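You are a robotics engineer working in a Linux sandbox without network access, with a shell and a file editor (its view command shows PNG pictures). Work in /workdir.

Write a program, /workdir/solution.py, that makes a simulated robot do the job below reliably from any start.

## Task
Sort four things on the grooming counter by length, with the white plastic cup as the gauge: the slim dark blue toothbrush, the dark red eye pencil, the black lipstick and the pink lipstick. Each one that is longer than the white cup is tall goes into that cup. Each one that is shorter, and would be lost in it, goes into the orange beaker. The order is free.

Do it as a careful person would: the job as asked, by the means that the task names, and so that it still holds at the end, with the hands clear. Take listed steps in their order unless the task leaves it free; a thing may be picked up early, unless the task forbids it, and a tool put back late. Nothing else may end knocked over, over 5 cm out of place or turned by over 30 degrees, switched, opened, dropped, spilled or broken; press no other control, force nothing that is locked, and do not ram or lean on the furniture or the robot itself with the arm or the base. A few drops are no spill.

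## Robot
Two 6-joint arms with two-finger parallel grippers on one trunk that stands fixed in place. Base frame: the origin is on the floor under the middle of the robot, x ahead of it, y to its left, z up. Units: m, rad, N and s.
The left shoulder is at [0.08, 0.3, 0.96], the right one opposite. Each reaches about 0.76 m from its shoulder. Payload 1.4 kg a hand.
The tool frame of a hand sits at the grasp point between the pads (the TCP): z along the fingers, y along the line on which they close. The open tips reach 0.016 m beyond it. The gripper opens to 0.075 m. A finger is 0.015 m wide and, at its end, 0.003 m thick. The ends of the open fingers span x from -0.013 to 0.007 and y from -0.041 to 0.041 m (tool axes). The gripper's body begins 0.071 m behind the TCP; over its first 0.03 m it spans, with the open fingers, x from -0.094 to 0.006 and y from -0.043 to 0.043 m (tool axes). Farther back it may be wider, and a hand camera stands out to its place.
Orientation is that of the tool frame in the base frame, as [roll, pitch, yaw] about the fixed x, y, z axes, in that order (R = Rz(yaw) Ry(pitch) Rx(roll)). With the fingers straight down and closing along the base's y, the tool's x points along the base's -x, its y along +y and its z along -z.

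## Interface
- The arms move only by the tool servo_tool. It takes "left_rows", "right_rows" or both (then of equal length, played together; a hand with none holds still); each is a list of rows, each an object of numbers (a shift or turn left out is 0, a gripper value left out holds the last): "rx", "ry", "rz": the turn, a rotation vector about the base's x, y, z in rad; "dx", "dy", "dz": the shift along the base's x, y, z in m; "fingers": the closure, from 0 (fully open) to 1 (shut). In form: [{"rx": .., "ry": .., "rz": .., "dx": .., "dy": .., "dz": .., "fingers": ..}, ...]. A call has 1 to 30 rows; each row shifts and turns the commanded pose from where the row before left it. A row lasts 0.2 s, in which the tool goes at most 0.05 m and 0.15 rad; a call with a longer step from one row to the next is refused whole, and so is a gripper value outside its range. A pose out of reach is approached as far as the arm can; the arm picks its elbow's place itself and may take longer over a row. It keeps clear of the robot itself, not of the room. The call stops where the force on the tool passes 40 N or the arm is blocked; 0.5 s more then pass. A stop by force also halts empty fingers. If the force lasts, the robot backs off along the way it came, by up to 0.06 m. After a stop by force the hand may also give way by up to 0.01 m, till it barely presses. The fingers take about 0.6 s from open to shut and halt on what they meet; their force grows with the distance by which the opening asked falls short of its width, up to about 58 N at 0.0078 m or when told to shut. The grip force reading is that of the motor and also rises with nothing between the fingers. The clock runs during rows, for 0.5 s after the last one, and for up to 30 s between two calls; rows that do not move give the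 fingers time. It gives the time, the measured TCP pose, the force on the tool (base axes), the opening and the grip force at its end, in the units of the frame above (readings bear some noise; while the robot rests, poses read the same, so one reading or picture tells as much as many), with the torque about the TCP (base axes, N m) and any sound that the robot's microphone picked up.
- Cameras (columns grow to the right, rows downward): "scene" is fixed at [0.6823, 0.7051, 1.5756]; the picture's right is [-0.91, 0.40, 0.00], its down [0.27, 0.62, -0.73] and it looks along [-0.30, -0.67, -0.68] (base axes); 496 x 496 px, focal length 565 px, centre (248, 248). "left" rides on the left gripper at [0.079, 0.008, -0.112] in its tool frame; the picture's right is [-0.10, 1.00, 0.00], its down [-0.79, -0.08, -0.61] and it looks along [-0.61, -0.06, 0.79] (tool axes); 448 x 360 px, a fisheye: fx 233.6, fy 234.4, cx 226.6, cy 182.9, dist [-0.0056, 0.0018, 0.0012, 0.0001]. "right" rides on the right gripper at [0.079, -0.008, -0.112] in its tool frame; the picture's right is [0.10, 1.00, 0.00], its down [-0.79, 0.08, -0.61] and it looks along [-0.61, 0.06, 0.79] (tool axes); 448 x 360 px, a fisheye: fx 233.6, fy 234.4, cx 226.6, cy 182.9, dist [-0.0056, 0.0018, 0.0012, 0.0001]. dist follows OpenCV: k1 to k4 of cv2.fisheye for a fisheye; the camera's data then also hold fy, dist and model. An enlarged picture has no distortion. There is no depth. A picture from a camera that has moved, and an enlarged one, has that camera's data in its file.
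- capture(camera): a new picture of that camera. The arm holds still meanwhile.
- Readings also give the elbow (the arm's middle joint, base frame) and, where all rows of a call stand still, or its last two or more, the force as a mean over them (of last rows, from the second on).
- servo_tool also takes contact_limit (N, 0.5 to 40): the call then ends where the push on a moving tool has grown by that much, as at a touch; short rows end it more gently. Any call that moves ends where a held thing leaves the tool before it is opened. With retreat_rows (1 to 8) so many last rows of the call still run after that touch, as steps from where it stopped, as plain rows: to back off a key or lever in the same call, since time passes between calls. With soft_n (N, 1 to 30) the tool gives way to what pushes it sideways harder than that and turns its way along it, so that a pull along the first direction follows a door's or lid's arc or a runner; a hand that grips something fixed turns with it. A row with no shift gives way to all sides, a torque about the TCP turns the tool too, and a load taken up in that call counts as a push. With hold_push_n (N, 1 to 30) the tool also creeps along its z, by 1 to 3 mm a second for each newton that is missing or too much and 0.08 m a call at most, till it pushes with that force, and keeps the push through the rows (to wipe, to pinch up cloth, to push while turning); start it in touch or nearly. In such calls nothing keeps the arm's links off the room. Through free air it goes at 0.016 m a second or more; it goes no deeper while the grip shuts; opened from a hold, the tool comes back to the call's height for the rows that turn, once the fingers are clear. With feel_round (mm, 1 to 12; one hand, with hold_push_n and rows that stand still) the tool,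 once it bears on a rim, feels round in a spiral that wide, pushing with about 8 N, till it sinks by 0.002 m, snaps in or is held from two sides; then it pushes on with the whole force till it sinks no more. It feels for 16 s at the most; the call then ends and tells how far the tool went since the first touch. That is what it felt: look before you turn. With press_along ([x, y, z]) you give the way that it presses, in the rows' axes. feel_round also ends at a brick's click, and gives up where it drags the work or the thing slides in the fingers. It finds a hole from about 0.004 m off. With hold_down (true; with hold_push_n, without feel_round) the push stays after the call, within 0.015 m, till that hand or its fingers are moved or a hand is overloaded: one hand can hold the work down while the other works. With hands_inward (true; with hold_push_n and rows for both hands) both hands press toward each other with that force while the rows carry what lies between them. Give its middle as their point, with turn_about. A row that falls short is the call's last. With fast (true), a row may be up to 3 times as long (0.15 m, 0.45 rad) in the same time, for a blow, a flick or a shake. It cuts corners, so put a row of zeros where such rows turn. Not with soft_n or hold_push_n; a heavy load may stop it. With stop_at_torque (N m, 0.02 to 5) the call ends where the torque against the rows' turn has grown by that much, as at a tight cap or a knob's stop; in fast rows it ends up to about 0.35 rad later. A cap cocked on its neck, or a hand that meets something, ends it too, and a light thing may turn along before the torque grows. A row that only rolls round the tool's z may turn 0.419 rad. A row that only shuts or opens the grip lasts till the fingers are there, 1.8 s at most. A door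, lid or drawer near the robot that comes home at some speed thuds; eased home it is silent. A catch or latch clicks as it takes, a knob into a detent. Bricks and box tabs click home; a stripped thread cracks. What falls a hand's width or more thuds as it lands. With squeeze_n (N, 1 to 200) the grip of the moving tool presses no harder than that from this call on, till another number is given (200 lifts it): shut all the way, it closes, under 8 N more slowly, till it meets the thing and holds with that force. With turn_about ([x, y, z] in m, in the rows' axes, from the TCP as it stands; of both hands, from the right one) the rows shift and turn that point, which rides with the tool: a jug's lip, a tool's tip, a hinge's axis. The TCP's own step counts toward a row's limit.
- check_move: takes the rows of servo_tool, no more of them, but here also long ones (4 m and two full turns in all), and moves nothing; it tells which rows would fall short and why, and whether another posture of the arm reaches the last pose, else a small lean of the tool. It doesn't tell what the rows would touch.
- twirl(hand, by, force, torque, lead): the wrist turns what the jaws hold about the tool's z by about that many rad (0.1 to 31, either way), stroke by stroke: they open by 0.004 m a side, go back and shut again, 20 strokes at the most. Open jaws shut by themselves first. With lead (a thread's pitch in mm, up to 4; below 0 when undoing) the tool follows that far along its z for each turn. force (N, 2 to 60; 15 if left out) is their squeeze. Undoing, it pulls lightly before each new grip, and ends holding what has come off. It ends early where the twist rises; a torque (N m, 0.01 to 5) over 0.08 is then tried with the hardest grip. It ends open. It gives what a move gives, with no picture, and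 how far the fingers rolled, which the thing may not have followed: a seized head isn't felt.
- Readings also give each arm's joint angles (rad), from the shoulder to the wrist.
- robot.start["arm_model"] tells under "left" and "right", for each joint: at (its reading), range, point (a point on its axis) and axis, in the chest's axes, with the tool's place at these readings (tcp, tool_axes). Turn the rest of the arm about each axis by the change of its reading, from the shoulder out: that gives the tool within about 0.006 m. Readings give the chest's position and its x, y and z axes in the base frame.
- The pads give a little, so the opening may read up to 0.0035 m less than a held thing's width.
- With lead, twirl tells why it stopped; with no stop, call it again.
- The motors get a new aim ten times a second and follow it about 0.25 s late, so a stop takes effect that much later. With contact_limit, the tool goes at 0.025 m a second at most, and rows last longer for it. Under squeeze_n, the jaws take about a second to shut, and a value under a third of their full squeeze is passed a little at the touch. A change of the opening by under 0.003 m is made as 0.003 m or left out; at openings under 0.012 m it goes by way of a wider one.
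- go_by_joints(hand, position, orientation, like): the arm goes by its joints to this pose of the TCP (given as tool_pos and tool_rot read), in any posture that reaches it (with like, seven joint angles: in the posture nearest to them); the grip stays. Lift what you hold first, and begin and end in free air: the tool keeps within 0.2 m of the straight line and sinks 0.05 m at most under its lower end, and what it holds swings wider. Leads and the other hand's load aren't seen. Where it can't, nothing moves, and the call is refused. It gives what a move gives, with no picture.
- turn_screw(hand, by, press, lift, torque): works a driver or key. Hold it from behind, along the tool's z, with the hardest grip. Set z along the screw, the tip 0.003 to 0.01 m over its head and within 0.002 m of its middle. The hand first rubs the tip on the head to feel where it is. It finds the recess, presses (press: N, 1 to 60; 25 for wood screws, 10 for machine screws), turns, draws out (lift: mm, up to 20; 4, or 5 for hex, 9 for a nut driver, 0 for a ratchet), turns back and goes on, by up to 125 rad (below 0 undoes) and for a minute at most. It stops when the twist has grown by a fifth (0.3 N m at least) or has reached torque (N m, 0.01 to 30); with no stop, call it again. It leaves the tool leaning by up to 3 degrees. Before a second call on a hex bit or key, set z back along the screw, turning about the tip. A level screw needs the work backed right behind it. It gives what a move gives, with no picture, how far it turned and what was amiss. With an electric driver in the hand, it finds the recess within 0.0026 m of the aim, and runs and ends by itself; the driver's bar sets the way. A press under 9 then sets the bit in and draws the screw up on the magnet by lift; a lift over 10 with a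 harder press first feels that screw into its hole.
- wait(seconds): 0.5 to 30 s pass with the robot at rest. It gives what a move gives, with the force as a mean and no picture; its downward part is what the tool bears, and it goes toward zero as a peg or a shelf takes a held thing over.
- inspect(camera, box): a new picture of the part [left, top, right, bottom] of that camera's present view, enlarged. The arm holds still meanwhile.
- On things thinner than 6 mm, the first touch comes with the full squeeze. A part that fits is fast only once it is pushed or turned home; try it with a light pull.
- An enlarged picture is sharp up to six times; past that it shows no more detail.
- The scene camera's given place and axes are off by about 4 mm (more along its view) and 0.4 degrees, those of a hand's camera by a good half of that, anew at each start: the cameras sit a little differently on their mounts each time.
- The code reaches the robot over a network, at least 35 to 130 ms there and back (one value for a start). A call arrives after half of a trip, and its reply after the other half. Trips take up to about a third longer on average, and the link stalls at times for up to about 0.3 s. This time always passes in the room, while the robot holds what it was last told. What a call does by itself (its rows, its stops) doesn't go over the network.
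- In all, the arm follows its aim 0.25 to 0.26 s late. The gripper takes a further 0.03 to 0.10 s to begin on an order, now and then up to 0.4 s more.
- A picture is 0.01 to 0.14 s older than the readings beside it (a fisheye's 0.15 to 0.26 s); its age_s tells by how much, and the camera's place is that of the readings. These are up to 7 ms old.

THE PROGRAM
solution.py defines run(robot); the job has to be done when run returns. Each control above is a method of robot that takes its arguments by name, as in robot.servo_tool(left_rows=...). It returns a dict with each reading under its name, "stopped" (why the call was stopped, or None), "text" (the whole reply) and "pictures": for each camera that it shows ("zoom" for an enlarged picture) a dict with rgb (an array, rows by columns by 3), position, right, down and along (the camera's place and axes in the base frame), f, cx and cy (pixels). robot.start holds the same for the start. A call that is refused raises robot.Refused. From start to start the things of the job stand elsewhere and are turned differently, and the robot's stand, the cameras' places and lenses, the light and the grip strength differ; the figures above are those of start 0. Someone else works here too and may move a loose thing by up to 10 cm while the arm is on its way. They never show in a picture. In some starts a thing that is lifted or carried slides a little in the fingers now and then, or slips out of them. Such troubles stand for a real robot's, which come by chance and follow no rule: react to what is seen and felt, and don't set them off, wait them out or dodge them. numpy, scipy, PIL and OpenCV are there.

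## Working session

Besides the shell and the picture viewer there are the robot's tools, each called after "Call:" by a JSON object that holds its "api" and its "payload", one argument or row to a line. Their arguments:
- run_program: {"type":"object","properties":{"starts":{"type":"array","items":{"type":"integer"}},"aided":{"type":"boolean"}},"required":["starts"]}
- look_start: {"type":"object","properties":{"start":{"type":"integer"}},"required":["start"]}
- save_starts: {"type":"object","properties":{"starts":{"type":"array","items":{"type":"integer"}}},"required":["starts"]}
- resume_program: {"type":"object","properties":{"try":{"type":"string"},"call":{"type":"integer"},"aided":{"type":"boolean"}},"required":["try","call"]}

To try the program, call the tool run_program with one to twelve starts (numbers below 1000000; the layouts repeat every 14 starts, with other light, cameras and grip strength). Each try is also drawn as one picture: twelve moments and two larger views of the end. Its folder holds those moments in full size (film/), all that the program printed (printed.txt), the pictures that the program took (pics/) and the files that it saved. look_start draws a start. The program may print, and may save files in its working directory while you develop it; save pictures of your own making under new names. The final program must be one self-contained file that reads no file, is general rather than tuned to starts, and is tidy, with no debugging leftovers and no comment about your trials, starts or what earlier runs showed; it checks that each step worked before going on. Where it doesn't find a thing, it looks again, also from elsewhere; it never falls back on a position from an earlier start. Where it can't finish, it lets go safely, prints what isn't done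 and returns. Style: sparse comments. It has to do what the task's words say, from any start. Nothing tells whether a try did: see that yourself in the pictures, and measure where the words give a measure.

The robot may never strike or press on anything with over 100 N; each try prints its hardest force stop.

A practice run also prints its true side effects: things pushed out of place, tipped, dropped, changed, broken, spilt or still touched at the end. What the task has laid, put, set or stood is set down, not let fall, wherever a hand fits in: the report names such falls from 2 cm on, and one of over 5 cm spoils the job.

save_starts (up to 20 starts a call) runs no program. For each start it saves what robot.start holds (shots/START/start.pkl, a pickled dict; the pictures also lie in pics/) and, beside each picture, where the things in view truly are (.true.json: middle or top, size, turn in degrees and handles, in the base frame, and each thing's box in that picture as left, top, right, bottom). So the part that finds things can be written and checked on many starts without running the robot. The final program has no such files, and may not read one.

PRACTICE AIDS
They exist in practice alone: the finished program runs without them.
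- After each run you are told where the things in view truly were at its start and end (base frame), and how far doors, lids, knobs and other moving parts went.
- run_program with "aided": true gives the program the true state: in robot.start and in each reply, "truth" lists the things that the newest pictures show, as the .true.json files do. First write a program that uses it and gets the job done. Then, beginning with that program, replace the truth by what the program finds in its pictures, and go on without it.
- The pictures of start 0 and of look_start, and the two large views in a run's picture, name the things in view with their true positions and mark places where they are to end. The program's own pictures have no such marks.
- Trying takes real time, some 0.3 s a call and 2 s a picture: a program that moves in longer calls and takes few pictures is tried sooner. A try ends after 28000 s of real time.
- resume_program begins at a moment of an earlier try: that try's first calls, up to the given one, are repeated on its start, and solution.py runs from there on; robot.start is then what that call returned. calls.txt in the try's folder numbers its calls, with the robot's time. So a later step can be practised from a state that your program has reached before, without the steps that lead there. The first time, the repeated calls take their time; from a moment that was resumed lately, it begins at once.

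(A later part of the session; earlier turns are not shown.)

```bash
cd /workdir; cat src/p1.py src/p2.py
```

```text
"""Sorts the grooming things by length: those longer than the white cup is tall go into it, the rest into the beaker.

One Kalman filter holds the things' poses and the errors of arms and cameras, and is corrected by fitting outlines
to every picture. Grasps, insertions and paths are searched anew against that model before each step.
"""
from dataclasses import dataclass

import cv2
import numpy as np
from scipy.spatial.transform import Rotation

X, Y, Z = np.eye(3)
TOP = 0.85
OPENING = 0.075


# ---------------------------------------------------------------- geometry

def unit(v):
    return v / col(norm(v) + 1e-12)


def dot(a, b):
    return np.einsum("...k,...k", a, b)


def norm(v):
    return np.sqrt(dot(v, v))


def col(v):
    return np.asarray(v, float)[..., None]


def ramp(x, low, high):
    return np.clip((x - low) / (high - low), 0, 1)


def turn(vector):
    vector = np.asarray(vector, float)
    return Rotation.from_rotvec(vector.reshape(-1, 3)).as_matrix().reshape(vector.shape + (3,))


def about(axis, angle):
    return turn(col(angle) * axis)


def rotvec(R):
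    return Rotation.from_matrix(R.reshape(-1, 3, 3)).as_rotvec().reshape(R.shape[:-1])


def flip(R):
    return np.swapaxes(R, -1, -2)


def apply(R, v):
    return (R @ col(v))[..., 0]


def level(heading):
    return col(np.cos(heading)) * X + col(np.sin(heading)) * Y


def across(axis):
    first = unit(np.cross(axis, [0.31, 0.52, 0.8]))
    return first, unit(np.cross(axis, first))


def facing(heading, pitch, roll=0.0):
    """Tool orientation with the fingers pitched outward from straight down."""
    return about(Z, heading) @ about(Y, np.pi - np.asarray(pitch)) @ about(Z, roll)


def resample(rows, at, to):
    return np.stack([np.interp(to, at, column) for column in rows.T], 1)


def minimise(cost, low, high, rng, seeds=None, count=400, rounds=6, spread=0.15):
    """Random search that narrows in on its best samples; cost takes rows of parameters."""
    low, high = np.array(low, float), np.array(high, float)
    points = rng.uniform(low, high, (3 * count, len(low))) if seeds is None else np.atleast_2d(seeds)
    values = cost(points)
    for k in range(rounds):
        best = np.argsort(values)[:max(3, count // (10 + 8 * k))]
        noise = rng.normal(0, spread * 0.65 ** k, (count, len(low))) * (rng.random((count, len(low))) < 0.7)
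        fresh = np.clip(points[rng.choice(best, count)] + noise * (high - low), low, high)
        points, values = np.vstack([points[best], fresh]), np.r_[values[best], cost(fresh)]
    return points[values.argmin()], values.min()


# ---------------------------------------------------------------- the arm's build

UPPER, FORE, BEND, WRIST = 0.264, np.hypot(0.245, 0.06), np.arctan2(0.06, 0.245), 0.074
WRIST_TO_TCP = np.array([0.044, 0, 0.1663])
FLANGE = about(Y, np.pi / 2)
JOINT_LOW = np.array([-2.5, -1.53, 0.38, -1.536, 0.035, -2.059])
JOINT_HIGH = np.array([2.5, 2.059, 3.05, 1.536, 3.107, 2.059])
FINGER_TIP = np.array([[0.007, 0.016], [-0.008, 0.016]])
# The finger's outline in the hand camera: x, distance outward from the pad, z.
FINGER_EDGE = np.array([[6.5, 21.8, -49], [6.5, 6.7, -13], [6.5, 1.9, 13.5], [4, 0, 15.2], [-8, 0, 13.2],
                        [-25, 0, -10.1], [-50, 0, -48.9]]) / 1000


def root(side):
    return np.array([0.06, 0.3 * side, 0.96])


def forward(side, q):
    """TCP position and orientation, and a point on each joint's axis with that axis."""
    heading = about(Z, -side * q[..., 0])
    fore = heading @ about(Y, q[..., 1] + q[..., 2] - np.pi / 2)
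    wrist = fore @ about(Y, q[..., 3])
    link = wrist @ about(Z, side * (q[..., 4] - np.pi / 2))
    R = link @ about(X, -side * q[..., 5]) @ FLANGE
    shoulder = root(side) + 0.02 * heading[..., 0]
    elbow = shoulder + UPPER * (heading @ about(Y, q[..., 1]))[..., 2]
    joint = elbow + fore @ [0.245, 0, 0.06]
    centre = joint + WRIST * wrist[..., 0]
    points = np.stack([shoulder - 0.02 * heading[..., 0], shoulder, elbow, joint, centre, centre], -2)
    axes = np.stack([-side * heading[..., 2], *[heading[..., 1]] * 3, side * wrist[..., 2], -side * link[..., 0]], -2)
    return centre + R @ WRIST_TO_TCP, R, points, axes


def inverse(side, p, R):
    """Joint angles; past full stretch the elbow angle runs on below its limit."""
    centre = p - R @ WRIST_TO_TCP - root(side)
    heading = np.arctan2(centre[..., 1], centre[..., 0])
    M = about(Z, -heading) @ R @ FLANGE.T
    dip = np.arctan2(-M[..., 2, 0], M[..., 0, 0])
    r = norm(centre[..., :2]) - 0.02 - WRIST * np.cos(dip)
    z = centre[..., 2] + WRIST * np.sin(dip)
    c = (r * r + z * z - UPPER ** 2 - FORE ** 2) / (2 * UPPER * FORE)
    bend = np.arccos(np.clip(c, -1, 1)) - np.maximum(c - 1, 0)
    lift = np.arctan2(r, z) - np.arctan2(FORE * np.sin(bend), UPPER + FORE * np.cos(bend))
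    elbow = bend + BEND
    return np.stack([-side * heading, lift, elbow, dip - lift - elbow + np.pi / 2,
                     np.pi / 2 + side * np.arcsin(np.clip(M[..., 1, 0], -1, 1)),
                     -side * np.arctan2(-M[..., 1, 2], M[..., 1, 1])], -1)


def hand_balls():
    """Balls that fill the shut hand: x, y, z in the tool frame, radius, and how y moves with the opening."""
    fingers = []
    for z in (0.013, 0.007, 0.0, -0.008, -0.018, -0.03, -0.043, -0.056):
        half = np.interp(z, [-0.05, -0.013, 0.016], [0.012, 0.0045, 0.002])
        radius = max(half, 0.003)
        back = np.interp(z, [-0.06, -0.051, -0.036, 0.016], [-0.098, -0.088, -0.053, -0.008])
        for x in np.linspace(0.007 - radius, back + radius, 3 if z > 0.005 else 4):
            fingers += [(x, s * half, z, radius, s / 2) for s in (1, -1)]
    body = [(x, y, -0.075, 0.018, 0) for x in (-0.08, -0.044, -0.008) for y in (-0.03, 0, 0.03)]
    motor = [(-0.044, 0, z, 0.036, 0) for z in (-0.11, -0.145, -0.18)] + [(-0.075, 0, -0.103, 0.024, 0)]
    camera = [(0.087, 0, -0.122, 0.024, 0)] + [(x, 0, -0.126, 0.012, 0) for x in (0.0, 0.025, 0.05)]
    return np.array(fingers + body + motor + camera)


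HAND = hand_balls()
RADII = np.r_[HAND[:, 3], [0.045] * 12]
BEHIND_TIPS = np.r_[HAND[:, 2] < -0.025, [True] * 12]


def arm_balls(side, q, width):
    """Centres of the balls that fill hand and arm."""
    p, R, points, axes = forward(side, q)
    hand = HAND[:, :3] + col(col(width) * HAND[:, 4]) * Y
    steps = col([0.2, 0.4, 0.6, 0.8, 1.0])
    links = [points[..., [k], :] * (1 - steps) + points[..., [k + 1], :] * steps for k in (1, 2)]
    wrist = points[..., [4], :] + side * axes[..., [4], :] * col([0.03, 0.07])
    return np.concatenate([p[..., None, :] + hand @ flip(R), wrist, *links], -2)


def wrist_load(side, q):
    """Gravity's torque on each joint, by which the wrist sags."""
    p, R, points, axes = forward(side, q)
    weight = np.cross((p + R @ [-0.04, 0, -0.11])[..., None, :] - points, -6.9 * Z)
    weight[..., 3, :] += np.cross(points[..., 4, :] - points[..., 3, :], -6.1 * Z)
    return dot(weight, axes) * [0, 0, 0, 1, 1, 0]


# ---------------------------------------------------------------- the things

@dataclass(eq=False)
class Thing:
    """A solid of revolution; a part is (colour, from, its radius, to, its radius) along the axis from the foot."""
    name: str
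    length: float
    radius: float
    parts: list
    grip: tuple = ()
    wall: tuple = ()
    slot: slice = None
    foot: np.ndarray = None
    axis: np.ndarray = None
    known: bool = False
    seen: bool = False
    gone: bool = False
    place: object = None
    fell_at: np.ndarray = None

    @property
    def size(self):
        return self.length * norm(self.axis)

    @property
    def middle(self):
        return self.foot + self.axis * self.length / 2

    @property
    def ends(self):
        return self.foot + self.axis * col([0, self.length])

    @property
    def lies(self):
        return bool(abs(unit(self.axis)[2]) < 0.3)

    @property
    def slim(self):
        return self.length > 15 * self.radius

    @property
    def dark(self):
        return self.parts[0][0] == "black"

    def reversed(self, foot, axis):
        return foot + axis * self.length, -axis

    def lower_end(self, foot, axis):
        return foot + axis * self.length * (axis[2] < 0)

    def at_rest(self, foot, axis):
        """The pose in which it settles on the counter from this one."""
        middle, flat = foot + axis * self.length / 2, abs(unit(axis)[2]) < 0.7
        axis = unit(axis * (X + Y if flat else Z)) * norm(axis)
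        middle[2] = TOP + (self.radius if flat else self.size / 2)
        return middle - axis * self.length / 2, axis

    def contains(self, point):
        offset = point - self.foot
        height = offset[..., 2]
        return (height < self.size) & (norm(offset[..., :2]) < np.interp(height, [0, self.size], self.wall[:2]))

    def fell_near(self, vessel):
        return self.fell_at is not None and norm((self.fell_at - vessel.foot)[:2]) < 0.07 + self.length / 2


def make_things():
    """Nominal shapes; each thing's true size is measured from the pictures."""
    return [
        Thing("white cup", 0.096, 0.0435,
              [("plain", 0.094, 0.0427, 0.096, 0.0427), ("plain", 0.002, 0.0323, 0.086, 0.039)],
              wall=(0.031, 0.040, 0.0035)),
        Thing("orange beaker", 0.08, 0.0445, [("orange", 0.0005, 0.0347, 0.08, 0.0447)], wall=(0.033, 0.043, 0.002)),
        Thing("pink lipstick", 0.072, 0.01, [("pink", 0.0003, 0.0096, 0.0703, 0.0098)], grip=(0.056, 0.063)),
        Thing("black lipstick", 0.072, 0.01, [("black", 0.0003, 0.0095, 0.0703, 0.0096)], grip=(0.056, 0.063)),
        Thing("eye pencil", 0.13, 0.0037,
              [("red", 0, 0.0039, 0.119, 0.0039), ("wood", 0.12, 0.003, 0.126, 0.002)], grip=(0.097, 0.109)),
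        Thing("toothbrush", 0.186, 0.005,
              [("blue", 0.0035, 0.005, 0.0475, 0.0056), ("blue", 0.098, 0.0048, 0.155, 0.0026)], grip=(0.1, 0.125)),
    ]


def distance_to(thing, points, solid=False):
    """Distance of points from a thing's surface, or from a vessel's wall unless that is taken as solid."""
    offset = points - thing.foot
    along = offset @ unit(thing.axis)
    out = np.sqrt(np.maximum(np.einsum("...k,...k", offset, offset) - along ** 2, 0))
    length = thing.size
    if thing.wall and not solid:
        low, high, half = thing.wall
        return np.hypot(out - low - (high - low) * ramp(along, 0, length), along - np.clip(along, 0, length)) - half
    out, beyond = out - thing.radius, np.abs(along - length / 2) - length / 2
    return np.hypot(np.maximum(out, 0), np.maximum(beyond, 0)) + np.minimum(np.maximum(out, beyond), 0)


# ---------------------------------------------------------------- the filter and the arms

class Filter:
    def __init__(self, size=76):
        self.x, self.P, self.used = np.zeros(size), np.eye(size), 0

    def add(self, mean, sd):
        slot = slice(self.used, self.used + len(mean))
        self.used = slot.stop
        self.reset(slot, mean, np.diag(sd))
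        return slot

    def reset(self, slot, mean, spread):
        self.P[slot], self.P[:, slot] = 0, 0
        self.x[slot] = mean
        self.loosen(slot, spread)

    def loosen(self, slot, spread):
        """Adds uncertainty; each row of spread is one standard deviation in some direction."""
        self.P[slot, slot] += spread.T @ spread + 1e-10 * np.eye(spread.shape[1])


class Arm:
    """Its errors in the filter: joint zeros (6), base shift and turn (6), wrist sag (2), camera mount (3)."""
    MEAN = np.array([0, 4, 0, 18, 0, 0, 3.5, 0, 0, 0, -8, 0, 5, 7.5, 0, 0, 0]) / 1000
    SD = np.array([7, 10, 10, 30, 25, 50, 5, 3.5, 3, 6, 6, 2, 3.5, 4.5, 2, 2, 2.5]) / 1000
    BACKLASH = np.array([-2.6, -0.7, -0.2, -0.3, -1.1, -0.7]) / 1000
    FRICTION = np.array([3.3, 12, 8, 7, 4, 5]) / 1000

    def __init__(self, robot, name, side, belief):
        self.robot, self.name, self.side, self.belief = robot, name, side, belief
        self.slot = belief.add(self.MEAN, self.SD)
        self.errors = belief.x[self.slot]
        self.way = np.zeros(6)
        self.read(robot.start)
        self.aim = self.p, self.R

    def read(self, reply):
        self.p = np.array(reply[self.name + "_tool_pos"])
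        self.R = Rotation.from_euler("xyz", reply[self.name + "_tool_rot"]).as_matrix()
        self.q = inverse(self.side, self.p, self.R)
        self.width = reply[self.name + "_width"]

    def offsets(self, q, way):
        return self.errors[:6] + wrist_load(self.side, q) * np.r_[0, 0, 0, self.errors[12:14], 0] + self.BACKLASH * way

    def tool(self):
        """Where the tool truly is."""
        p, R = forward(self.side, self.q + self.offsets(self.q, self.way))[:2]
        lean = turn(self.errors[9:12])
        return root(self.side) + self.errors[6:9] + lean @ (p - root(self.side)), lean @ R

    def joints_for(self, p, R):
        """The joint readings at which the tool truly has this pose."""
        lean = turn(self.errors[9:12])
        q = inverse(self.side, root(self.side) + (p - root(self.side) - self.errors[6:9]) @ lean, lean.T @ R)
        return q - self.offsets(q, 0)

    def sensitivity(self, point):
        """How a point that rides on the tool shifts and turns with each error."""
        R, points, axes = forward(self.side, self.q)[1:]
        joints = np.hstack([np.cross(axes, point - points), axes])
        base = np.block([[np.eye(3), np.zeros((3, 3))], [np.cross(np.eye(3), point - root(self.side)), np.eye(3)]])
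        sag = (joints * col(wrist_load(self.side, self.q)))[3:5]
        return np.vstack([joints, base, sag, np.hstack([R.T, np.zeros((3, 3))])]).T

    def balls(self):
        return arm_balls(self.side, inverse(self.side, *self.tool()), self.width)

    def play(self, rows, **options):
        """Runs rows; False if they were cut short."""
        for k in range(0, len(rows), 30):
            reply = self.robot.servo_tool(**{self.name + "_rows": rows[k:k + 30]}, **options)
            self.read(reply)
            if reply["stopped"] or any("out of reach" in key for key in reply):
                self.aim, self.way = (self.p, self.R), np.zeros(6)
                return False
        return True

    def follow(self, path, pace, relative=False):
        """Goes from where it is through these joint angles, leading each joint by the lag that its friction makes."""
        path = np.vstack([self.q, np.clip(path, JOINT_LOW + 0.03, JOINT_HIGH - 0.03)])
        path = resample(path, np.arange(len(path)), np.linspace(0, len(path) - 1, 20 * len(path)))
        p, R = forward(self.side, path)[:2]
        effort = np.maximum(norm(np.diff(p, axis=0)), norm(rotvec(R[1:] @ flip(R[:-1]))) / 3.5)
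        effort = np.r_[0, np.cumsum(effort + 1e-9)]
        t = np.linspace(0, 1, int(1.3 * effort[-1] / pace) + 3)
        path = resample(path, effort, effort[-1] * t * t * (3 - 2 * t))
        ways, turning = [self.way], path[0]
        for q in path[1:]:
            moved = np.abs(q - turning) > 0.0007
            ways.append(np.where(moved, np.sign(q - turning), ways[-1]))
            turning = np.where(moved, q, turning)
        p, R = forward(self.side, path + self.FRICTION * ways)[:2]
        p += 0.0012 * Z
        if relative:
            p += self.aim[0] - p[0]
        p[0], R[0] = self.aim
        rows = []
        for shift, spin in zip(np.diff(p, axis=0), rotvec(R[1:] @ flip(R[:-1]))):
            count = int(max(norm(shift) / 0.045, norm(spin) / 0.14)) + 1
            rows += [dict(zip(("dx", "dy", "dz", "rx", "ry", "rz"), (np.r_[shift, spin] / count).tolist()))] * count
        self.aim, self.way = (p[-1], R[-1]), ways[-1]
        self.belief.loosen(self.slot, np.eye(17)[:6] * 0.0015 * min(1, np.sqrt(effort[-1] / 0.2)))
        return self.play(rows + [{}])

    def glide(self, p, R, pace=0.012, within=0.01):
        """Goes through these true poses, then corrects a miss of the last one by more than within."""
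        path = self.joints_for(p, R).reshape(-1, 6)
        done = self.follow(path, pace)
        for _ in range(2):
            if done and norm(forward(self.side, path[-1])[0] - self.p) > within:
                done = self.follow(path[-1:], pace, relative=True)
        return done

    def shift(self, offset, pace=0.012):
        p, R = self.tool()
        return self.glide(p + col(np.linspace(0.2, 1, 5)) * offset, R, pace, np.inf)

    def open_to(self, width):
        return self.play([{"fingers": float(np.clip(1 - width / OPENING, 0, 1))}] + [{}])

    def shut(self):
        return self.play([{"fingers": 1.0}] + [{}] * 2, squeeze_n=20)


# ---------------------------------------------------------------- pictures

def sample(image, pixels):
    flat = pixels.reshape(-1, 2).astype(np.float32)
    grid = np.resize(flat, (len(flat) // 1000 + 1, 1000, 2))
    values = cv2.remap(image, grid, None, cv2.INTER_LINEAR, borderMode=cv2.BORDER_REPLICATE)
    return values.reshape(-1, *image.shape[2:])[:len(flat)].reshape(pixels.shape[:-1] + image.shape[2:])


def outline(part, foot, axis, eye, sides, ends):
    """Points on a part's outline as seen from eye, their outward normals, places along the axis and radii."""
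    colour, s0, r0, s1, r1 = part
    rim = s1 - s0 < r0 / 4
    sides *= not rim
    foot, axis = foot[..., None, :], axis[..., None, :]
    a, slope = unit(axis), (r1 - r0) / (s1 - s0)
    ray = foot + s0 * axis - eye
    height = dot(ray, a)
    away = ray - col(height) * a
    limb = np.arccos(np.clip((slope * height - r0) / (norm(away) + 1e-9), -1, 1))
    steps, arc = (np.arange(sides) + 0.5) / max(sides, 1), (2 * np.arange(ends) + 1) / ends - 1
    far, near = limb * arc, np.pi + (np.pi - limb) * arc
    angle = np.concatenate([limb + 0 * steps, -limb + 0 * steps, np.where(height > 0, far, near),
                            np.where(height + s1 - s0 < 0, far, near)], -1)
    share = np.r_[steps, steps, np.zeros(ends), np.ones(ends)]
    if colour == "plain" and not rim:
        angle, share = angle[..., :-ends], share[:-ends]
    s, r = s0 + (s1 - s0) * share, r0 + (r1 - r0) * share
    radial = col(np.cos(angle)) * unit(away) + col(np.sin(angle)) * np.cross(a, unit(away))
    points = foot + col(s) * axis + col(r) * radial
    on_side = col(np.arange(len(s)) < 2 * sides)
    normals = unit(np.cross(np.where(on_side, a + slope * radial, np.cross(a, radial)), points - eye))
    return points, normals * col(np.sign(dot(normals, radial))), s, r


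class View:
    """A picture, its colours relative to the counter's, and its camera's pose as the filter has it."""

    def __init__(self, picture, world, arm=None):
        self.world, self.arm = world, arm
        u, _, vt = np.linalg.svd(np.c_[picture["right"], picture["down"], picture["along"]])
        self.given = np.array(picture["position"], float), u @ vt
        self.focal = np.array([picture["f"], picture.get("fy", picture["f"])])
        self.centre = np.array([picture["cx"], picture["cy"]]) - 0.5
        self.fisheye = picture["dist"] if picture.get("model") == "fisheye" else None
        light = np.log(cv2.GaussianBlur(picture["rgb"].astype(np.float32), (0, 0), 0.7) + 8)
        self.tones = np.dstack([light[..., 0] - light[..., 1], light[..., 2] - light[..., 1], light.mean(2)])
        self.shape = np.array(light.shape[1::-1])
        self.locate()
        if arm not in world.counter_tone:
            pixels = self.project(np.stack(np.mgrid[0.48:0.72:0.006, -0.45:0.45:0.006, TOP:TOP + 1], -1).reshape(-1, 3))
            tones = sample(self.tones, pixels[self.within(pixels)])
            world.counter_tone[arm] = np.median(tones[tones[:, 2] > np.percentile(tones[:, 2], 90) - 0.6], 0)
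        self.tones -= world.counter_tone[arm]
        red, blue, light = cv2.split(self.tones)
        rose, tint = ramp(blue + 0.15 * red, 0, 0.08), np.hypot(red, blue)
        self.colours = {
            "pink": rose * ramp(red, 0.18, 0.32) * ramp(red, 0.62, 0.52),
            "red": rose * ramp(red + blue, 0.12, 0.26) * ramp(red, 0.04, 0.12) * ramp(light, -0.15, -0.35),
            "wood": ramp(red - blue, 0.08, 0.24) * ramp(blue, 0, -0.06),
            "orange": ramp(red, 0.2, 0.36) * ramp(-blue - 0.1 * red, 0, 0.06) * ramp(blue + 0.68 * red, 0, 0.06),
            "blue": ramp(blue - red, 0.25, 0.6) * ramp(blue, 0.15, 0.3),
            "black": ramp(light, -0.6, -1.0) * ramp(tint, 0.3, 0.2),
            "plain": ramp(tint, 0.26, 0.18) * ramp(light, -1.4, -1.0),
            "bare": ramp(tint, 0.13, 0.08) * ramp(light, -1.1, -0.8),
        }
        # The direction of edges, as a doubled angle, and how plainly they run that way.
        scale = max(1.5, 0.0025 * self.focal[0] / (0.25 if arm else 1.0))
        smooth = cv2.GaussianBlur(self.tones, (0, 0), scale / 3)
        gx, gy = (cv2.Sobel(smooth, -1, *order) * scale / 8 for order in ((1, 0), (0, 1)))
        xx, yy, xy = (cv2.GaussianBlur(dot(a, b), (0, 0), scale) for a, b in ((gx, gx), (gy, gy), (gx, gy)))
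        self.grain = np.dstack([xx - yy, 2 * xy]) / (xx + yy + 0.0008)[..., None]

    def locate(self):
        """Sets the camera's pose, and how it shifts and turns with each value in the filter."""
        x, (eye, axes) = self.world.belief.x, self.given
        self.slopes = np.zeros((6, len(x)))
        if self.arm:
            p, R = self.arm.tool()
            self.eye = p + R @ ((eye - self.arm.p) @ self.arm.R + self.arm.errors[14:])
            self.axes = R @ self.arm.R.T @ axes
            self.slopes[:, self.arm.slot] = self.arm.sensitivity(self.eye)
        else:
            self.eye, self.axes = eye + x[:3], turn(x[3:6]) @ axes
            self.slopes[:, :6] = np.eye(6)

    def project(self, points):
        d = (points - self.eye) @ self.axes
        if self.fisheye is None:
            return d[..., :2] / np.maximum(d[..., 2:], 1e-2) * self.focal + self.centre
        r = np.hypot(d[..., 0], d[..., 1]) + 1e-12
        angle = np.arctan2(r, d[..., 2])
        bent = angle * np.polyval(np.r_[self.fisheye[::-1], 1], angle * angle)
        return d[..., :2] * col(bent / r) * self.focal + self.centre

    def within(self, pixels):
        inside = np.all((pixels > 3) & (pixels < self.shape - 4), -1)
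        return inside if self.fisheye is None else inside & (norm(pixels - self.centre) < 240)

    def pixel(self, points):
        """How much of the room one pixel spans at these points."""
        return norm(points - self.eye) / self.focal[0]

    def shade(self):
        """Paints how far off the robot and each known thing stand at every pixel, to tell what they hide."""
        def depths(centres, radii, bias):
            image = np.full(self.shape[::-1], 9, np.float32)
            far = norm(centres - self.eye)
            pixels, sizes = self.project(centres), radii / self.pixel(centres) + 1.5
            for k in np.argsort(-far):
                if far[k] > 1.3 * radii[k] and np.abs(pixels[k]).max() < 3000:
                    cv2.circle(image, pixels[k].round().astype(int), round(sizes[k]), float(far[k] - bias), -1)
            return image

        self.depth, self.nearest = {}, {}
        for arm in self.world.arms:
            centres = arm.balls()
            own = norm(centres - self.eye) < 0.07
            self.depth[arm] = depths(centres[~own], RADII[~own] + (0.001 if arm is self.arm else 0.004), 0.015)
        for thing in self.world.things:
            if thing.known:
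                self.depth[thing] = depths(*thing_balls(thing), -0.004)

    def visible(self, points, pixels, itself=None):
        """Whether nothing hides these points; a black thing does not show in front of the black robot either."""
        if itself not in self.nearest:
            dark = itself is not None and itself.dark
            self.nearest[itself] = np.min([image * (image > 8) if dark and isinstance(owner, Arm) else image
                                           for owner, image in self.depth.items() if owner is not itself], 0)
        depth = self.nearest[itself]
        spot = np.clip(pixels.round().astype(int), 0, self.shape - 1)
        return self.within(pixels) & (norm(points - self.eye) < depth[spot[..., 1], spot[..., 0]])

    def support(self, thing, foot, axis, slack):
        """For poses of a thing: how much of its outline shows its colour, and how much of it is in sight."""
        found = sight = 0
        shares = np.sqrt([part[3] - part[1] + 8 * thing.radius * bool(thing.wall) for part in thing.parts])
        for part, share in zip(thing.parts, shares / shares.sum()):
            points, normals, _, r = outline(part, foot, axis, self.eye, 5, 6 if thing.wall else 1)
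            pixel = self.pixel(points)
            gap = 2.5 * pixel + slack
            inner = points - normals * col(np.minimum(gap, 0.85 * r))
            pixels = self.project(np.stack([inner, points + normals * col(gap)]))
            match, outside = sample(self.colours[part[0]], pixels)
            clear = self.visible(inner, pixels, thing)
            if part[0] == "plain":
                x, y = np.moveaxis(unit(pixels[1] - pixels[0]), -1, 0)
                doubled = np.stack([x * x - y * y, 2 * x * y], -1)
                match *= ramp(dot(sample(self.grain, pixels.mean(0)), doubled), 0.2, 0.8)
            else:
                match *= 1 - outside * clear[1]
            weight = (clear.all(0) if thing.dark else clear[0]) * ramp(r / pixel, 0.3, 2) * share / len(r)
            found, sight = found + dot(weight, match), sight + weight.sum(-1)
        return found, sight

    def edges(self, colour, points, normals, reach):
        """Looks for the edge across each outline point: how far out it lies (px), its weight, and px per metre."""
        pixels = self.project(points)
        steps = (self.project(points[:, None] + 1e-4 * np.eye(3)) - pixels[:, None]) / 1e-4
        tangent = np.einsum("nk,nkj->nj", np.cross(normals, unit(points - self.eye)), steps)
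        outward = unit(tangent[:, ::-1] * [1, -1])
        outward *= col(np.sign(dot(outward, np.einsum("nk,nkj->nj", normals, steps))))
        t = np.arange(-int(3 * reach) - 4, int(3 * reach) + 4.1, 0.5)
        line = pixels[:, None] + outward[:, None] * col(t)
        tones = sample(self.tones, line) * np.float32([1.5, 1.5, 1])
        strength = norm(tones[:, 6:-2] - tones[:, 2:-6])
        if colour == "plain":
            strength *= 0.6
        else:
            match = sample(self.colours[colour], line)
            strength *= np.clip(match[:, :-8] - 0.8 * match[:, 8:], 0, 1)
        t = t[4:-4]
        votes = strength ** 3 * np.exp(-0.5 * (t / reach) ** 2)
        total = votes.sum(1) + 1e-12
        offset = votes @ t / total
        scatter = dot(votes, (t - col(offset)) ** 2) / total
        offset += 0.3 * (colour != "plain")
        weight = total / (total + 0.01) / (0.5 + scatter) / (1 + (offset / reach) ** 2)
        return offset, weight * self.within(pixels), np.einsum("nkj,nj->nk", steps, outward)

    def measure(self, thing, narrowing):
        """Rows for the filter from a thing's outline: slopes, offsets and weights."""
        for part in [part for part in thing.parts if part[0] != "wood"]:
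            points, normals, s, r = outline(part, thing.foot, thing.axis, self.eye, 10, 12 if thing.wall else 3)
            clear = self.visible(points, self.project(points + normals * col(2 * self.pixel(points))), thing)
            reach = np.clip(narrowing * 0.004 / self.pixel(thing.middle), 1.2, 7)
            offset, weight, gain = self.edges(part[0], points, normals, reach)
            slopes = -np.c_[gain, np.cross(points - self.eye, gain)] @ self.slopes
            slopes[:, thing.slot] += np.c_[gain, gain * col(s)]
            blur = 1 + (0.0006 / self.pixel(points)) ** 2
            yield slopes, offset, 0.3 * weight * clear * ramp(r / self.pixel(points), 0.3, 2) / blur

    def measure_fingers(self, narrowing):
        """Rows for the filter from the fingers' outline, which tell where the camera sits on the hand."""
        p, R = self.arm.tool()
        for side in (1, -1):
            corners = p + ((FINGER_EDGE + self.arm.width / 2 * Y) * [1, side, 1]) @ R.T
            shares = col([0.2, 0.5, 0.8])[:, None]
            points = (corners[:-1] + shares * np.diff(corners, axis=0)).reshape(-1, 3)
            normals = side * unit(np.cross(np.tile(np.diff(corners, axis=0), (3, 1)), self.eye - points))
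            offset, weight, gain = self.edges("black", points, normals, max(1.2, 6 * narrowing))
            slopes = np.zeros((len(points), len(self.world.belief.x)))
            slopes[:, self.arm.slot][:, 14:] = -gain @ R
            yield slopes, offset, 0.3 * weight


def thing_balls(thing):
    if not thing.wall:
        steps = np.linspace(thing.radius, thing.length - thing.radius, 24)
        return thing.foot + col(steps) * thing.axis, np.full(24, thing.radius)
    heights = np.linspace(0.006, thing.length - 0.006, 9)
    radii = np.interp(heights, [0, thing.length], thing.wall[:2]) - 0.003
    centres = thing.foot + col(heights) * thing.axis + col(radii) * level(np.linspace(0, 2 * np.pi, 28))[:, None]
    return centres.reshape(-1, 3), np.full(9 * 28, 0.006)
```

```bash
cd /workdir; cat src/p4.py
```

```text
# ---------------------------------------------------------------- planning

def tight(gap, wanted):
    """The cost of a gap narrower than wanted; it grows steeply near a touch."""
    return 2 * ramp(gap, wanted, 0) ** 2 + 3000 * np.maximum(0.0015 - gap, 0)


def stand_off(R):
    return 0.05 * Z - 0.035 * R[..., 2]


def way_back(R):
    """Straight back along the fingers, but never downward."""
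    return 0.045 * np.maximum(-R[..., 2], [-1, -1, 0.15])


class Planner:
    """Costs and searches for one arm and one thing. A cost under GOOD is easy, one over LIMIT is not to be tried."""
    GOOD, LIMIT = 5.0, 14.0
    # Foot in the vessel (x, y), drop, lean, heading, roll; foot over the rim (x, y), more lean there.
    INSERT = np.array([[-0.024, -0.024, 0.002, -0.4, -1.1, -0.8, -0.02, -0.02, -0.3],
                       [0.024, 0.024, 0.045, 0.8, 1.1, 0.8, 0.02, 0.02, 0.7]])

    def __init__(self, world, arm, thing=None):
        self.world, self.arm, self.thing, self.rng = world, arm, thing, world.rng
        self.other = next(a for a in world.arms if a is not arm)

    def bearing(self, point):
        offset = point - root(self.arm.side)
        return np.arctan2(offset[..., 1], offset[..., 0])

    def strain(self, p, R):
        """The cost of joints near their ends, and of an arm so stretched that it follows poorly."""
        q = self.arm.joints_for(p, R)
        margin = np.minimum(q - JOINT_LOW, JOINT_HIGH - q)
        near_end = 1.5 * ramp(margin, 0.3, 0) ** 2 + 150 * np.maximum(0.05 - margin, 0)
        return near_end.sum(-1) + 4 * ramp(q[..., 2], 0.85, 0.45) ** 2

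    def crowding(self, centres, radii, wanted, skip, solid=False):
        """The cost of balls coming near the things and the clutter; the last but one axis runs over the balls."""
        low = centres[..., 2] - radii - TOP
        ground = self.world.ground(centres)
        cost = np.minimum(tight(np.where(ground > 0, low - ground, 1).min(-1), wanted), 5)
        near = low.reshape(-1, low.shape[-1]).min(0) < 0.22
        centres, radii = centres[..., near, :], np.broadcast_to(radii, near.shape)[near]
        for thing in self.world.things:
            if thing.known and thing not in skip and near.any():
                gap = (distance_to(thing, centres, solid) - radii).min(-1)
                gives_way = thing.place and not solid
                cost = cost + (np.minimum(tight(gap, wanted / 2), 6) if gives_way else tight(gap, wanted))
        return cost

    def posture(self, p, R, width, wanted=0.012, skip=None, solid=False):
        centres = arm_balls(self.arm.side, inverse(self.arm.side, p, R), width)
        floor = (centres[..., 2] - RADII - TOP)[..., BEHIND_TIPS].min(-1)
        apart = (norm(centres[..., -20:, None, :] - self.other.balls()[-28::3]) - col(RADII[-20:])).min((-1, -2)) - 0.06
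        return (self.strain(p, R) + tight(floor, wanted) + tight(apart, 0.04)
                + self.crowding(centres, RADII, wanted, [self.thing] if skip is None else skip, solid))

    def stick(self, foot, axis):
        """Centres of the balls that fill the thing."""
        r = self.thing.radius
        return foot[..., None, :] + axis[..., None, :] * col(np.linspace(r, self.thing.length - r, 12))

    def grasp_bounds(self, axis, anywhere=False):
        """Angle of the fingers to the thing's lower end, turn about the thing, place along it, opening."""
        thing = self.thing
        along = (0.3 * thing.length, min(0.8 * thing.length, thing.grip[1])) if anywhere else thing.grip
        angles = ([1.05, -0.45], [2.35, 0.45]) if abs(unit(axis)[2]) < 0.3 else ([0.5, -1.4], [1.6, 1.4])
        return np.c_[angles, along, 2 * thing.radius + np.array([0.014, 0.026])]

    def grasp(self, foot, axis, params):
        """The tool's pose for a grasp, raised so that the fingertips end on the counter at the lowest."""
        angle, spin, along = params[..., 0], params[..., 1], params[..., 2]
        a, spot = unit(axis), foot + col(along) * axis
        toward = np.where(np.abs(a[..., 2:]) < 0.3, -Z, level(self.bearing(spot)))
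        toward = apply(about(a, spin), unit(toward - col(dot(toward, a)) * a))
        z = col(np.sin(angle)) * toward - col(np.cos(angle)) * a
        x = -col(np.sin(angle)) * a - col(np.cos(angle)) * toward
        R = np.stack([x, np.cross(z, x), z], -1)
        p = spot - R @ [-0.001, 0, 0.003]
        tips = p[..., 2] + (R[..., 2, ::2] @ FINGER_TIP.T).min(-1) - np.abs(R[..., 2, 1]) * (self.thing.radius + 0.002)
        sunk = np.maximum(TOP + (0 if self.thing.slim else 0.002) - tips, 0)
        return p - toward * col(sunk / np.maximum(-toward[..., 2], 0.5)), R

    def grasp_cost(self, foot, axis, params):
        p, R = self.grasp(foot, axis, params)
        away = col([0, 0.3, 0.6, 1])[:, None] * stand_off(R)
        cost = self.posture(p + away, R, params[:, 3]).max(0)
        skip = [self.thing] + [self.thing.place] * isinstance(self.thing.place, Thing)
        cost += self.crowding(self.stick(foot + away[1:], axis), self.thing.radius, 0.006, skip).max(0)
        lying = np.abs(unit(axis)[..., 2]) < 0.3
        awkward = (params[:, 1] / 0.17) ** 2 + 1.5 * (params[:, 0] - 1.55) ** 2
        # A finger beyond the counter's edge has to be the higher one, or it catches there.
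        overhangs = ramp(self.world.inset(p) - np.abs(R[:, 0, 1]) * params[:, 3] / 2, 0.012, 0.004)
        awkward += 6 * overhangs * ramp(R[:, 0, 1] * R[:, 2, 1] + 0.05 * R[:, 0, 1] ** 2, 0, 0.1)
        narrow = ramp(params[:, 3] - 2 * self.thing.radius, 0.026, 0.014)
        return cost + np.where(lying, awkward, 0.3 * params[:, 1] ** 2) + narrow

    def best_grasp(self, foot, axis, bounds):
        return minimise(lambda params: self.grasp_cost(foot, axis, params), *bounds, self.rng, None, 80, 3)

    def insertion(self, vessel, foot, axis, params, shares):
        """Tool poses from over the rim (share 0) to the bottom (1); foot and axis are in the tool frame."""
        shares = col(shares)
        bottom = params[:, :2] @ [X, Y] + col(0.006 + params[:, 2]) * Z
        top = params[:, 6:8] @ [X, Y] + (vessel.size + 0.022) * Z
        pitch = np.arctan2(-axis[..., 0], -axis[..., 2]) - params[:, 3] - (1 - shares) * params[:, 8]
        R = facing(self.bearing(vessel.foot) + params[:, 4] + 0 * pitch, pitch, params[:, 5])
        return vessel.foot + top + col(shares) * (bottom - top) - apply(R, foot), R

    def insertion_cost(self, vessel, foot, axis, params):
        thing = self.thing
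        p, R = self.insertion(vessel, foot, axis, params, [0, 0.3, 0.6, 0.8, 1])
        stick = self.stick(p + apply(R, foot), apply(R, axis))
        cost = self.crowding(stick, thing.radius, 0.009, [thing]).max(0)
        p, R = np.concatenate([p, p[-1:] + 0.6 * way_back(R[-1:])]), np.concatenate([R, R[-1:]])
        widths = 2 * thing.radius + col([0, 0, 0, 0, 0.012, 0.012])
        cost += self.posture(p, R, widths, 0.01).max(0)
        upright = apply(R[-1], unit(axis))[:, 2]
        rest = 0.8 if thing.length > vessel.length else 1.0
        fall = params[:, 2] + np.maximum(upright - rest, 0) * thing.length / 2
        cost += fall / 0.01 + (fall / 0.015) ** 2 + 0.3 * norm(params[:, 3:6] - [0.2, 0, 0]) ** 2
        if rest == 1:
            to_come = any(t.place is not vessel and t.size < vessel.size and t is not thing for t in self.world.items)
            far_side = params[:, :2] @ level(self.bearing(vessel.foot))[:2]
            return cost + 15 * (1 - upright) + to_come * 2 * ramp(far_side, 0.018, 0)
        return cost + 1.5 * ramp(params[:, 3], 0.1, -0.4)

    def widest(self):
        """The opening for letting go in a vessel: as wide as there is room."""
        p, R = self.arm.tool()
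        widths = 2 * self.thing.radius + np.linspace(0.01, 0.04, 11)
        return widths[np.argmin(self.posture(p + 0 * col(widths), R, widths, 0.012) - 25 * widths)]

    def in_hand(self, foot, axis, grasp):
        p, R = self.grasp(foot, axis, grasp)
        return apply(flip(R), foot - p), apply(flip(R), axis)

    def best_insertion(self, vessel, foot, axis, seed=None):
        spread = 0.15 if seed is None else 0.05
        return minimise(lambda params: self.insertion_cost(vessel, foot, axis, params), *self.INSERT, self.rng,
                        seed, 150, 8, spread)

    def best_direct(self, vessel, foot, axis):
        """The best grasp that leads straight to an insertion: both sets of parameters in a row, and their cost."""
        def cost(params):
            return (self.grasp_cost(foot, axis, params[:, :4])
                    + self.insertion_cost(vessel, *self.in_hand(foot, axis, params[:, :4]), params[:, 4:]))

        bounds = self.grasp_bounds(axis)
        grasp, value = self.best_grasp(foot, axis, bounds)
        if value > self.LIMIT:
            return np.r_[grasp, self.INSERT.mean(0)], value + self.LIMIT
        seeds = self.rng.uniform(*np.c_[bounds, self.INSERT], (600, 13))
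        seeds[:, 4:] = self.INSERT.mean(0) + (seeds[:, 4:] - self.INSERT.mean(0)) * self.rng.random((600, 1))
        seeds[::2, 1:4] = grasp[1:]
        return minimise(cost, *np.c_[bounds, self.INSERT], self.rng, seeds, 200, 9)

    def moved(self, foot, axis, params):
        """The thing's pose with its middle carried to x, y and turned about the vertical."""
        axis, middle = apply(about(Z, params[:, 2]), axis), foot + axis * self.thing.length / 2
        return params[:, :2] @ [X, Y] + middle[2] * Z - axis * self.thing.length / 2, axis

    def spot_cost(self, foot, axis):
        """How poor a place is to leave the thing: crowded, or where it might roll off the counter."""
        stick = self.stick(foot, axis)
        inset = self.world.inset(stick)
        rolls_off = ramp(inset.mean(-1) / (np.abs(axis[..., 1]) + 0.1), 0.07, 0.02)
        overhangs = tight(inset[..., 3:9].min(-1) - 0.005, 0.02)
        return self.crowding(stick, self.thing.radius, 0.025, [self.thing]) + overhangs + 1.5 * rolls_off

    def laying(self, middle, R):
        """The tool's position at which the held thing, or else a fingertip, meets the counter under its middle."""
        thing = self.thing
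        foot, axis = (R @ part for part in self.world.in_hand)
        girth = thing.radius * norm(unit(axis)[..., :2])
        low = np.minimum(foot[..., 2] + np.minimum(axis[..., 2], 0) * thing.length - girth,
                         (R[..., 2, ::2] @ FINGER_TIP.T).min(-1))
        return (middle - foot - axis * thing.length / 2) * [1, 1, 0] + col(TOP - low) * Z

    def best_laying(self, middle, R, standing):
        """The tool's pose, near this wish, that sets the held thing down flat or standing; and its cost."""
        def pose(params):
            axes = about(Z, params[:, 2]) @ R @ about(Y, params[:, 3]) @ about(Z, params[:, 4])
            return self.laying(middle + params[:, :2] @ [X, Y], axes), axes

        def cost(params):
            p, axes = pose(params)
            foot, axis = p + axes @ self.world.in_hand[0], axes @ self.world.in_hand[1]
            askew = norm(unit(axis)[:, :2]) if standing else np.abs(unit(axis)[:, 2])
            way_out = p + col([0, 0.5, 1])[:, None] * stand_off(axes)
            return (self.posture(way_out, axes, 2 * self.thing.radius + 0.012).max(0) + self.spot_cost(foot, axis)
                    + 15 * askew + 60 * norm(params[:, :2]) + 6 * np.abs(params[:, 2]) + norm(params[:, 3:]))

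        span = np.array([0.15, 0.15, 1.0, 0.9, 0.4])
        seeds = span * self.rng.uniform(-1, 1, (300, 5)) * col(np.linspace(0, 1, 300) ** 2)
        params, value = minimise(cost, -span, span, self.rng, seeds, 100, 7, 0.06)
        return *(part[0] for part in pose(params[None])), value

    def best_relay(self, foot, axis, taker, angle, swapped):
        """The best way to lay the thing where the taker gets it at that angle: grasp, place, taker's grasp; cost."""
        thing = self.thing

        def cost(params):
            there = self.moved(foot, axis, params[:, 4:7])
            carried = norm(params[:, 4:6] - (foot + axis * thing.length / 2)[:2]) + 0.1 * np.abs(params[:, 6])
            value = self.grasp_cost(foot, axis, params[:, :4]) + self.grasp_cost(*there, params[:, :4])
            value += taker.grasp_cost(*(thing.reversed(*there) if swapped else there), params[:, 7:])
            value += self.spot_cost(*there) + 3 * carried
            off_balance = params[:, 2] - (0.55 if swapped else 0.45) * thing.length
            return value + (4 if thing.slim else 20) * (params[:, 7] - angle) ** 2 + (off_balance / 0.025) ** 2

        places = [[0.42, -0.4, -np.pi], [0.65, 0.4, np.pi]]
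        bounds = np.c_[self.grasp_bounds(axis, True), places, taker.grasp_bounds(axis)]
        grasp, value = self.best_grasp(foot, axis, bounds[:, :4])
        seeds = self.rng.uniform(*bounds, (1200, 11))
        seeds[:, [1, 8]] *= 0.3
        seeds[::2, :4] = grasp
        if value > self.LIMIT:
            return seeds[0], value + self.LIMIT
        return minimise(cost, *bounds, self.rng, seeds, 200, 9)

    def route(self, p, R, width):
        """Poses that lead to this one clear of everything: up from here, across, and down; and their cost."""
        side, world = self.arm.side, self.world
        held = self.thing if self.thing and self.thing.place is self.arm else None
        here, axes = self.arm.tool()
        ends = [(here + 0.012 * Z * bool(held), axes), (p, R)]
        first, last = (inverse(side, *end) for end in ends)
        steps = np.r_[np.arange(5) / 5, 1 + np.arange(20) / 10, 3 + np.arange(5) / 4]
        blend = resample(np.eye(5), np.arange(5), steps)

        def raised(end, up, back, tilt):
            outward = level(self.bearing(end[0]))
            return inverse(side, end[0] + col(up) * Z - col(back) * outward, about(np.cross(outward, Z), tilt) @ end[1])

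        def poses(params):
            start, finish = raised(ends[0], *params.T[:3]), raised(ends[1], *params.T[3:6])
            middle = (start + finish) / 2 + params[:, 6:] @ np.eye(6)[:4]
            knots = np.stack([first + 0 * middle, start, middle, finish, last + 0 * middle])
            return forward(side, np.einsum("sk,knj->snj", blend, knots))[:2]

        def costs(params):
            """How tight the way is, and how long and risky: a carried thing is best kept low and over the counter."""
            tool, axes = poses(params)
            each = self.posture(tool, axes, width, 0.03, [held], True)
            travel = norm(np.diff(tool, axis=0)) + 0.1 * norm(axes[1:, ..., 2] - axes[:-1, ..., 2])
            if held:
                stick = self.stick(tool + axes @ world.in_hand[0], axes @ world.in_hand[1])
                height = stick[..., 2].min(-1) - held.radius - TOP
                lever = stick - tool[..., None, :]
                drooping = stick - lever + unit(unit(lever) - 0.7 * Z) * col(norm(lever))
                each += self.crowding(np.concatenate([stick, drooping], -2), held.radius, 0.03, [held], True)
                each += tight(height, 0.025)
                risk = 20 * ramp(world.inset(stick.mean(-2)) - 0.25 * height, 0.05, -0.04) + 15 * height
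            else:
                risk = 8 * ramp(tool[..., 2] - TOP, 0.14, 0.04)
            unavoidable = np.maximum(each[0] * col(ramp(steps, 1, 0)), each[-1] * col(ramp(steps, 3, 4)))
            each = np.maximum(each - unavoidable, 0)
            return each.mean(0) + 0.7 * each.max(0), (travel * (1 + risk[1:])).sum(0)

        low = np.array([0, -0.08, -0.1, 0, -0.06, -0.1, -0.3, -0.5, -0.5, -0.5])
        high = np.array([0.18, 0.15, 0.6, 0.18, 0.15, 0.6, 0.3, 0.5, 0.5, 0.5])
        seeds = self.rng.uniform(low, high, (90, 10)) * np.r_[0.7, 0.5, 0.5, 0.7, 0.5, 0.5, [0.1] * 4]
        params = minimise(lambda params: sum(costs(params)), low, high, self.rng, seeds, 40, 7, 0.14)[0][None]
        return [part[:, 0] for part in poses(params)], costs(params)[0][0]


@dataclass
class Plan:
    """A grasp of the thing (by its other end if swapped), then an insertion or else a new place on the counter."""
    planner: Planner
    swapped: bool
    params: np.ndarray
    cost: float
    direct: bool

    def pose(self):
        thing = self.planner.thing
        return thing.reversed(thing.foot, thing.axis) if self.swapped else (thing.foot, thing.axis)


def choose_plan(world, thing, vessel, may_relay):
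    """The cheapest plan; a thing with a head or a point goes in with that upward unless there is no other way."""
    planners = [Planner(world, arm, thing) for arm in world.arms]
    lying = thing.lies
    ends = [(False, (thing.foot, thing.axis))] + [(True, thing.reversed(thing.foot, thing.axis))] * lying
    plans = [Plan(planner, swapped, *planner.best_direct(vessel, *pose), True)
             for planner in planners for swapped, pose in ends if not (swapped and thing.slim and may_relay)]
    best = min(plans, key=lambda plan: plan.cost)
    if best.cost < Planner.GOOD + 2 or not (lying and may_relay):
        return best
    takers = []
    for planner in planners:
        for angle in (1.25, 1.55):
            axis = -np.sin(angle) * X - np.cos(angle) * Z
            foot = 0.012 * Z - thing.grip[1] * axis
            takers.append((planner.best_insertion(vessel, foot, axis)[1] + 1.5 * (angle - 1.55) ** 2, planner, angle))
    extra, taker, angle = min(takers, key=lambda entry: entry[0])
    relays = [Plan(planner, swapped, *planner.best_relay(*pose, taker, angle, swapped), False)
              for planner in planners for swapped, pose in ends]
    relay = min(relays, key=lambda plan: plan.cost)
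    return relay if relay.cost + extra + 1 < best.cost or best.cost > Planner.LIMIT else best
```

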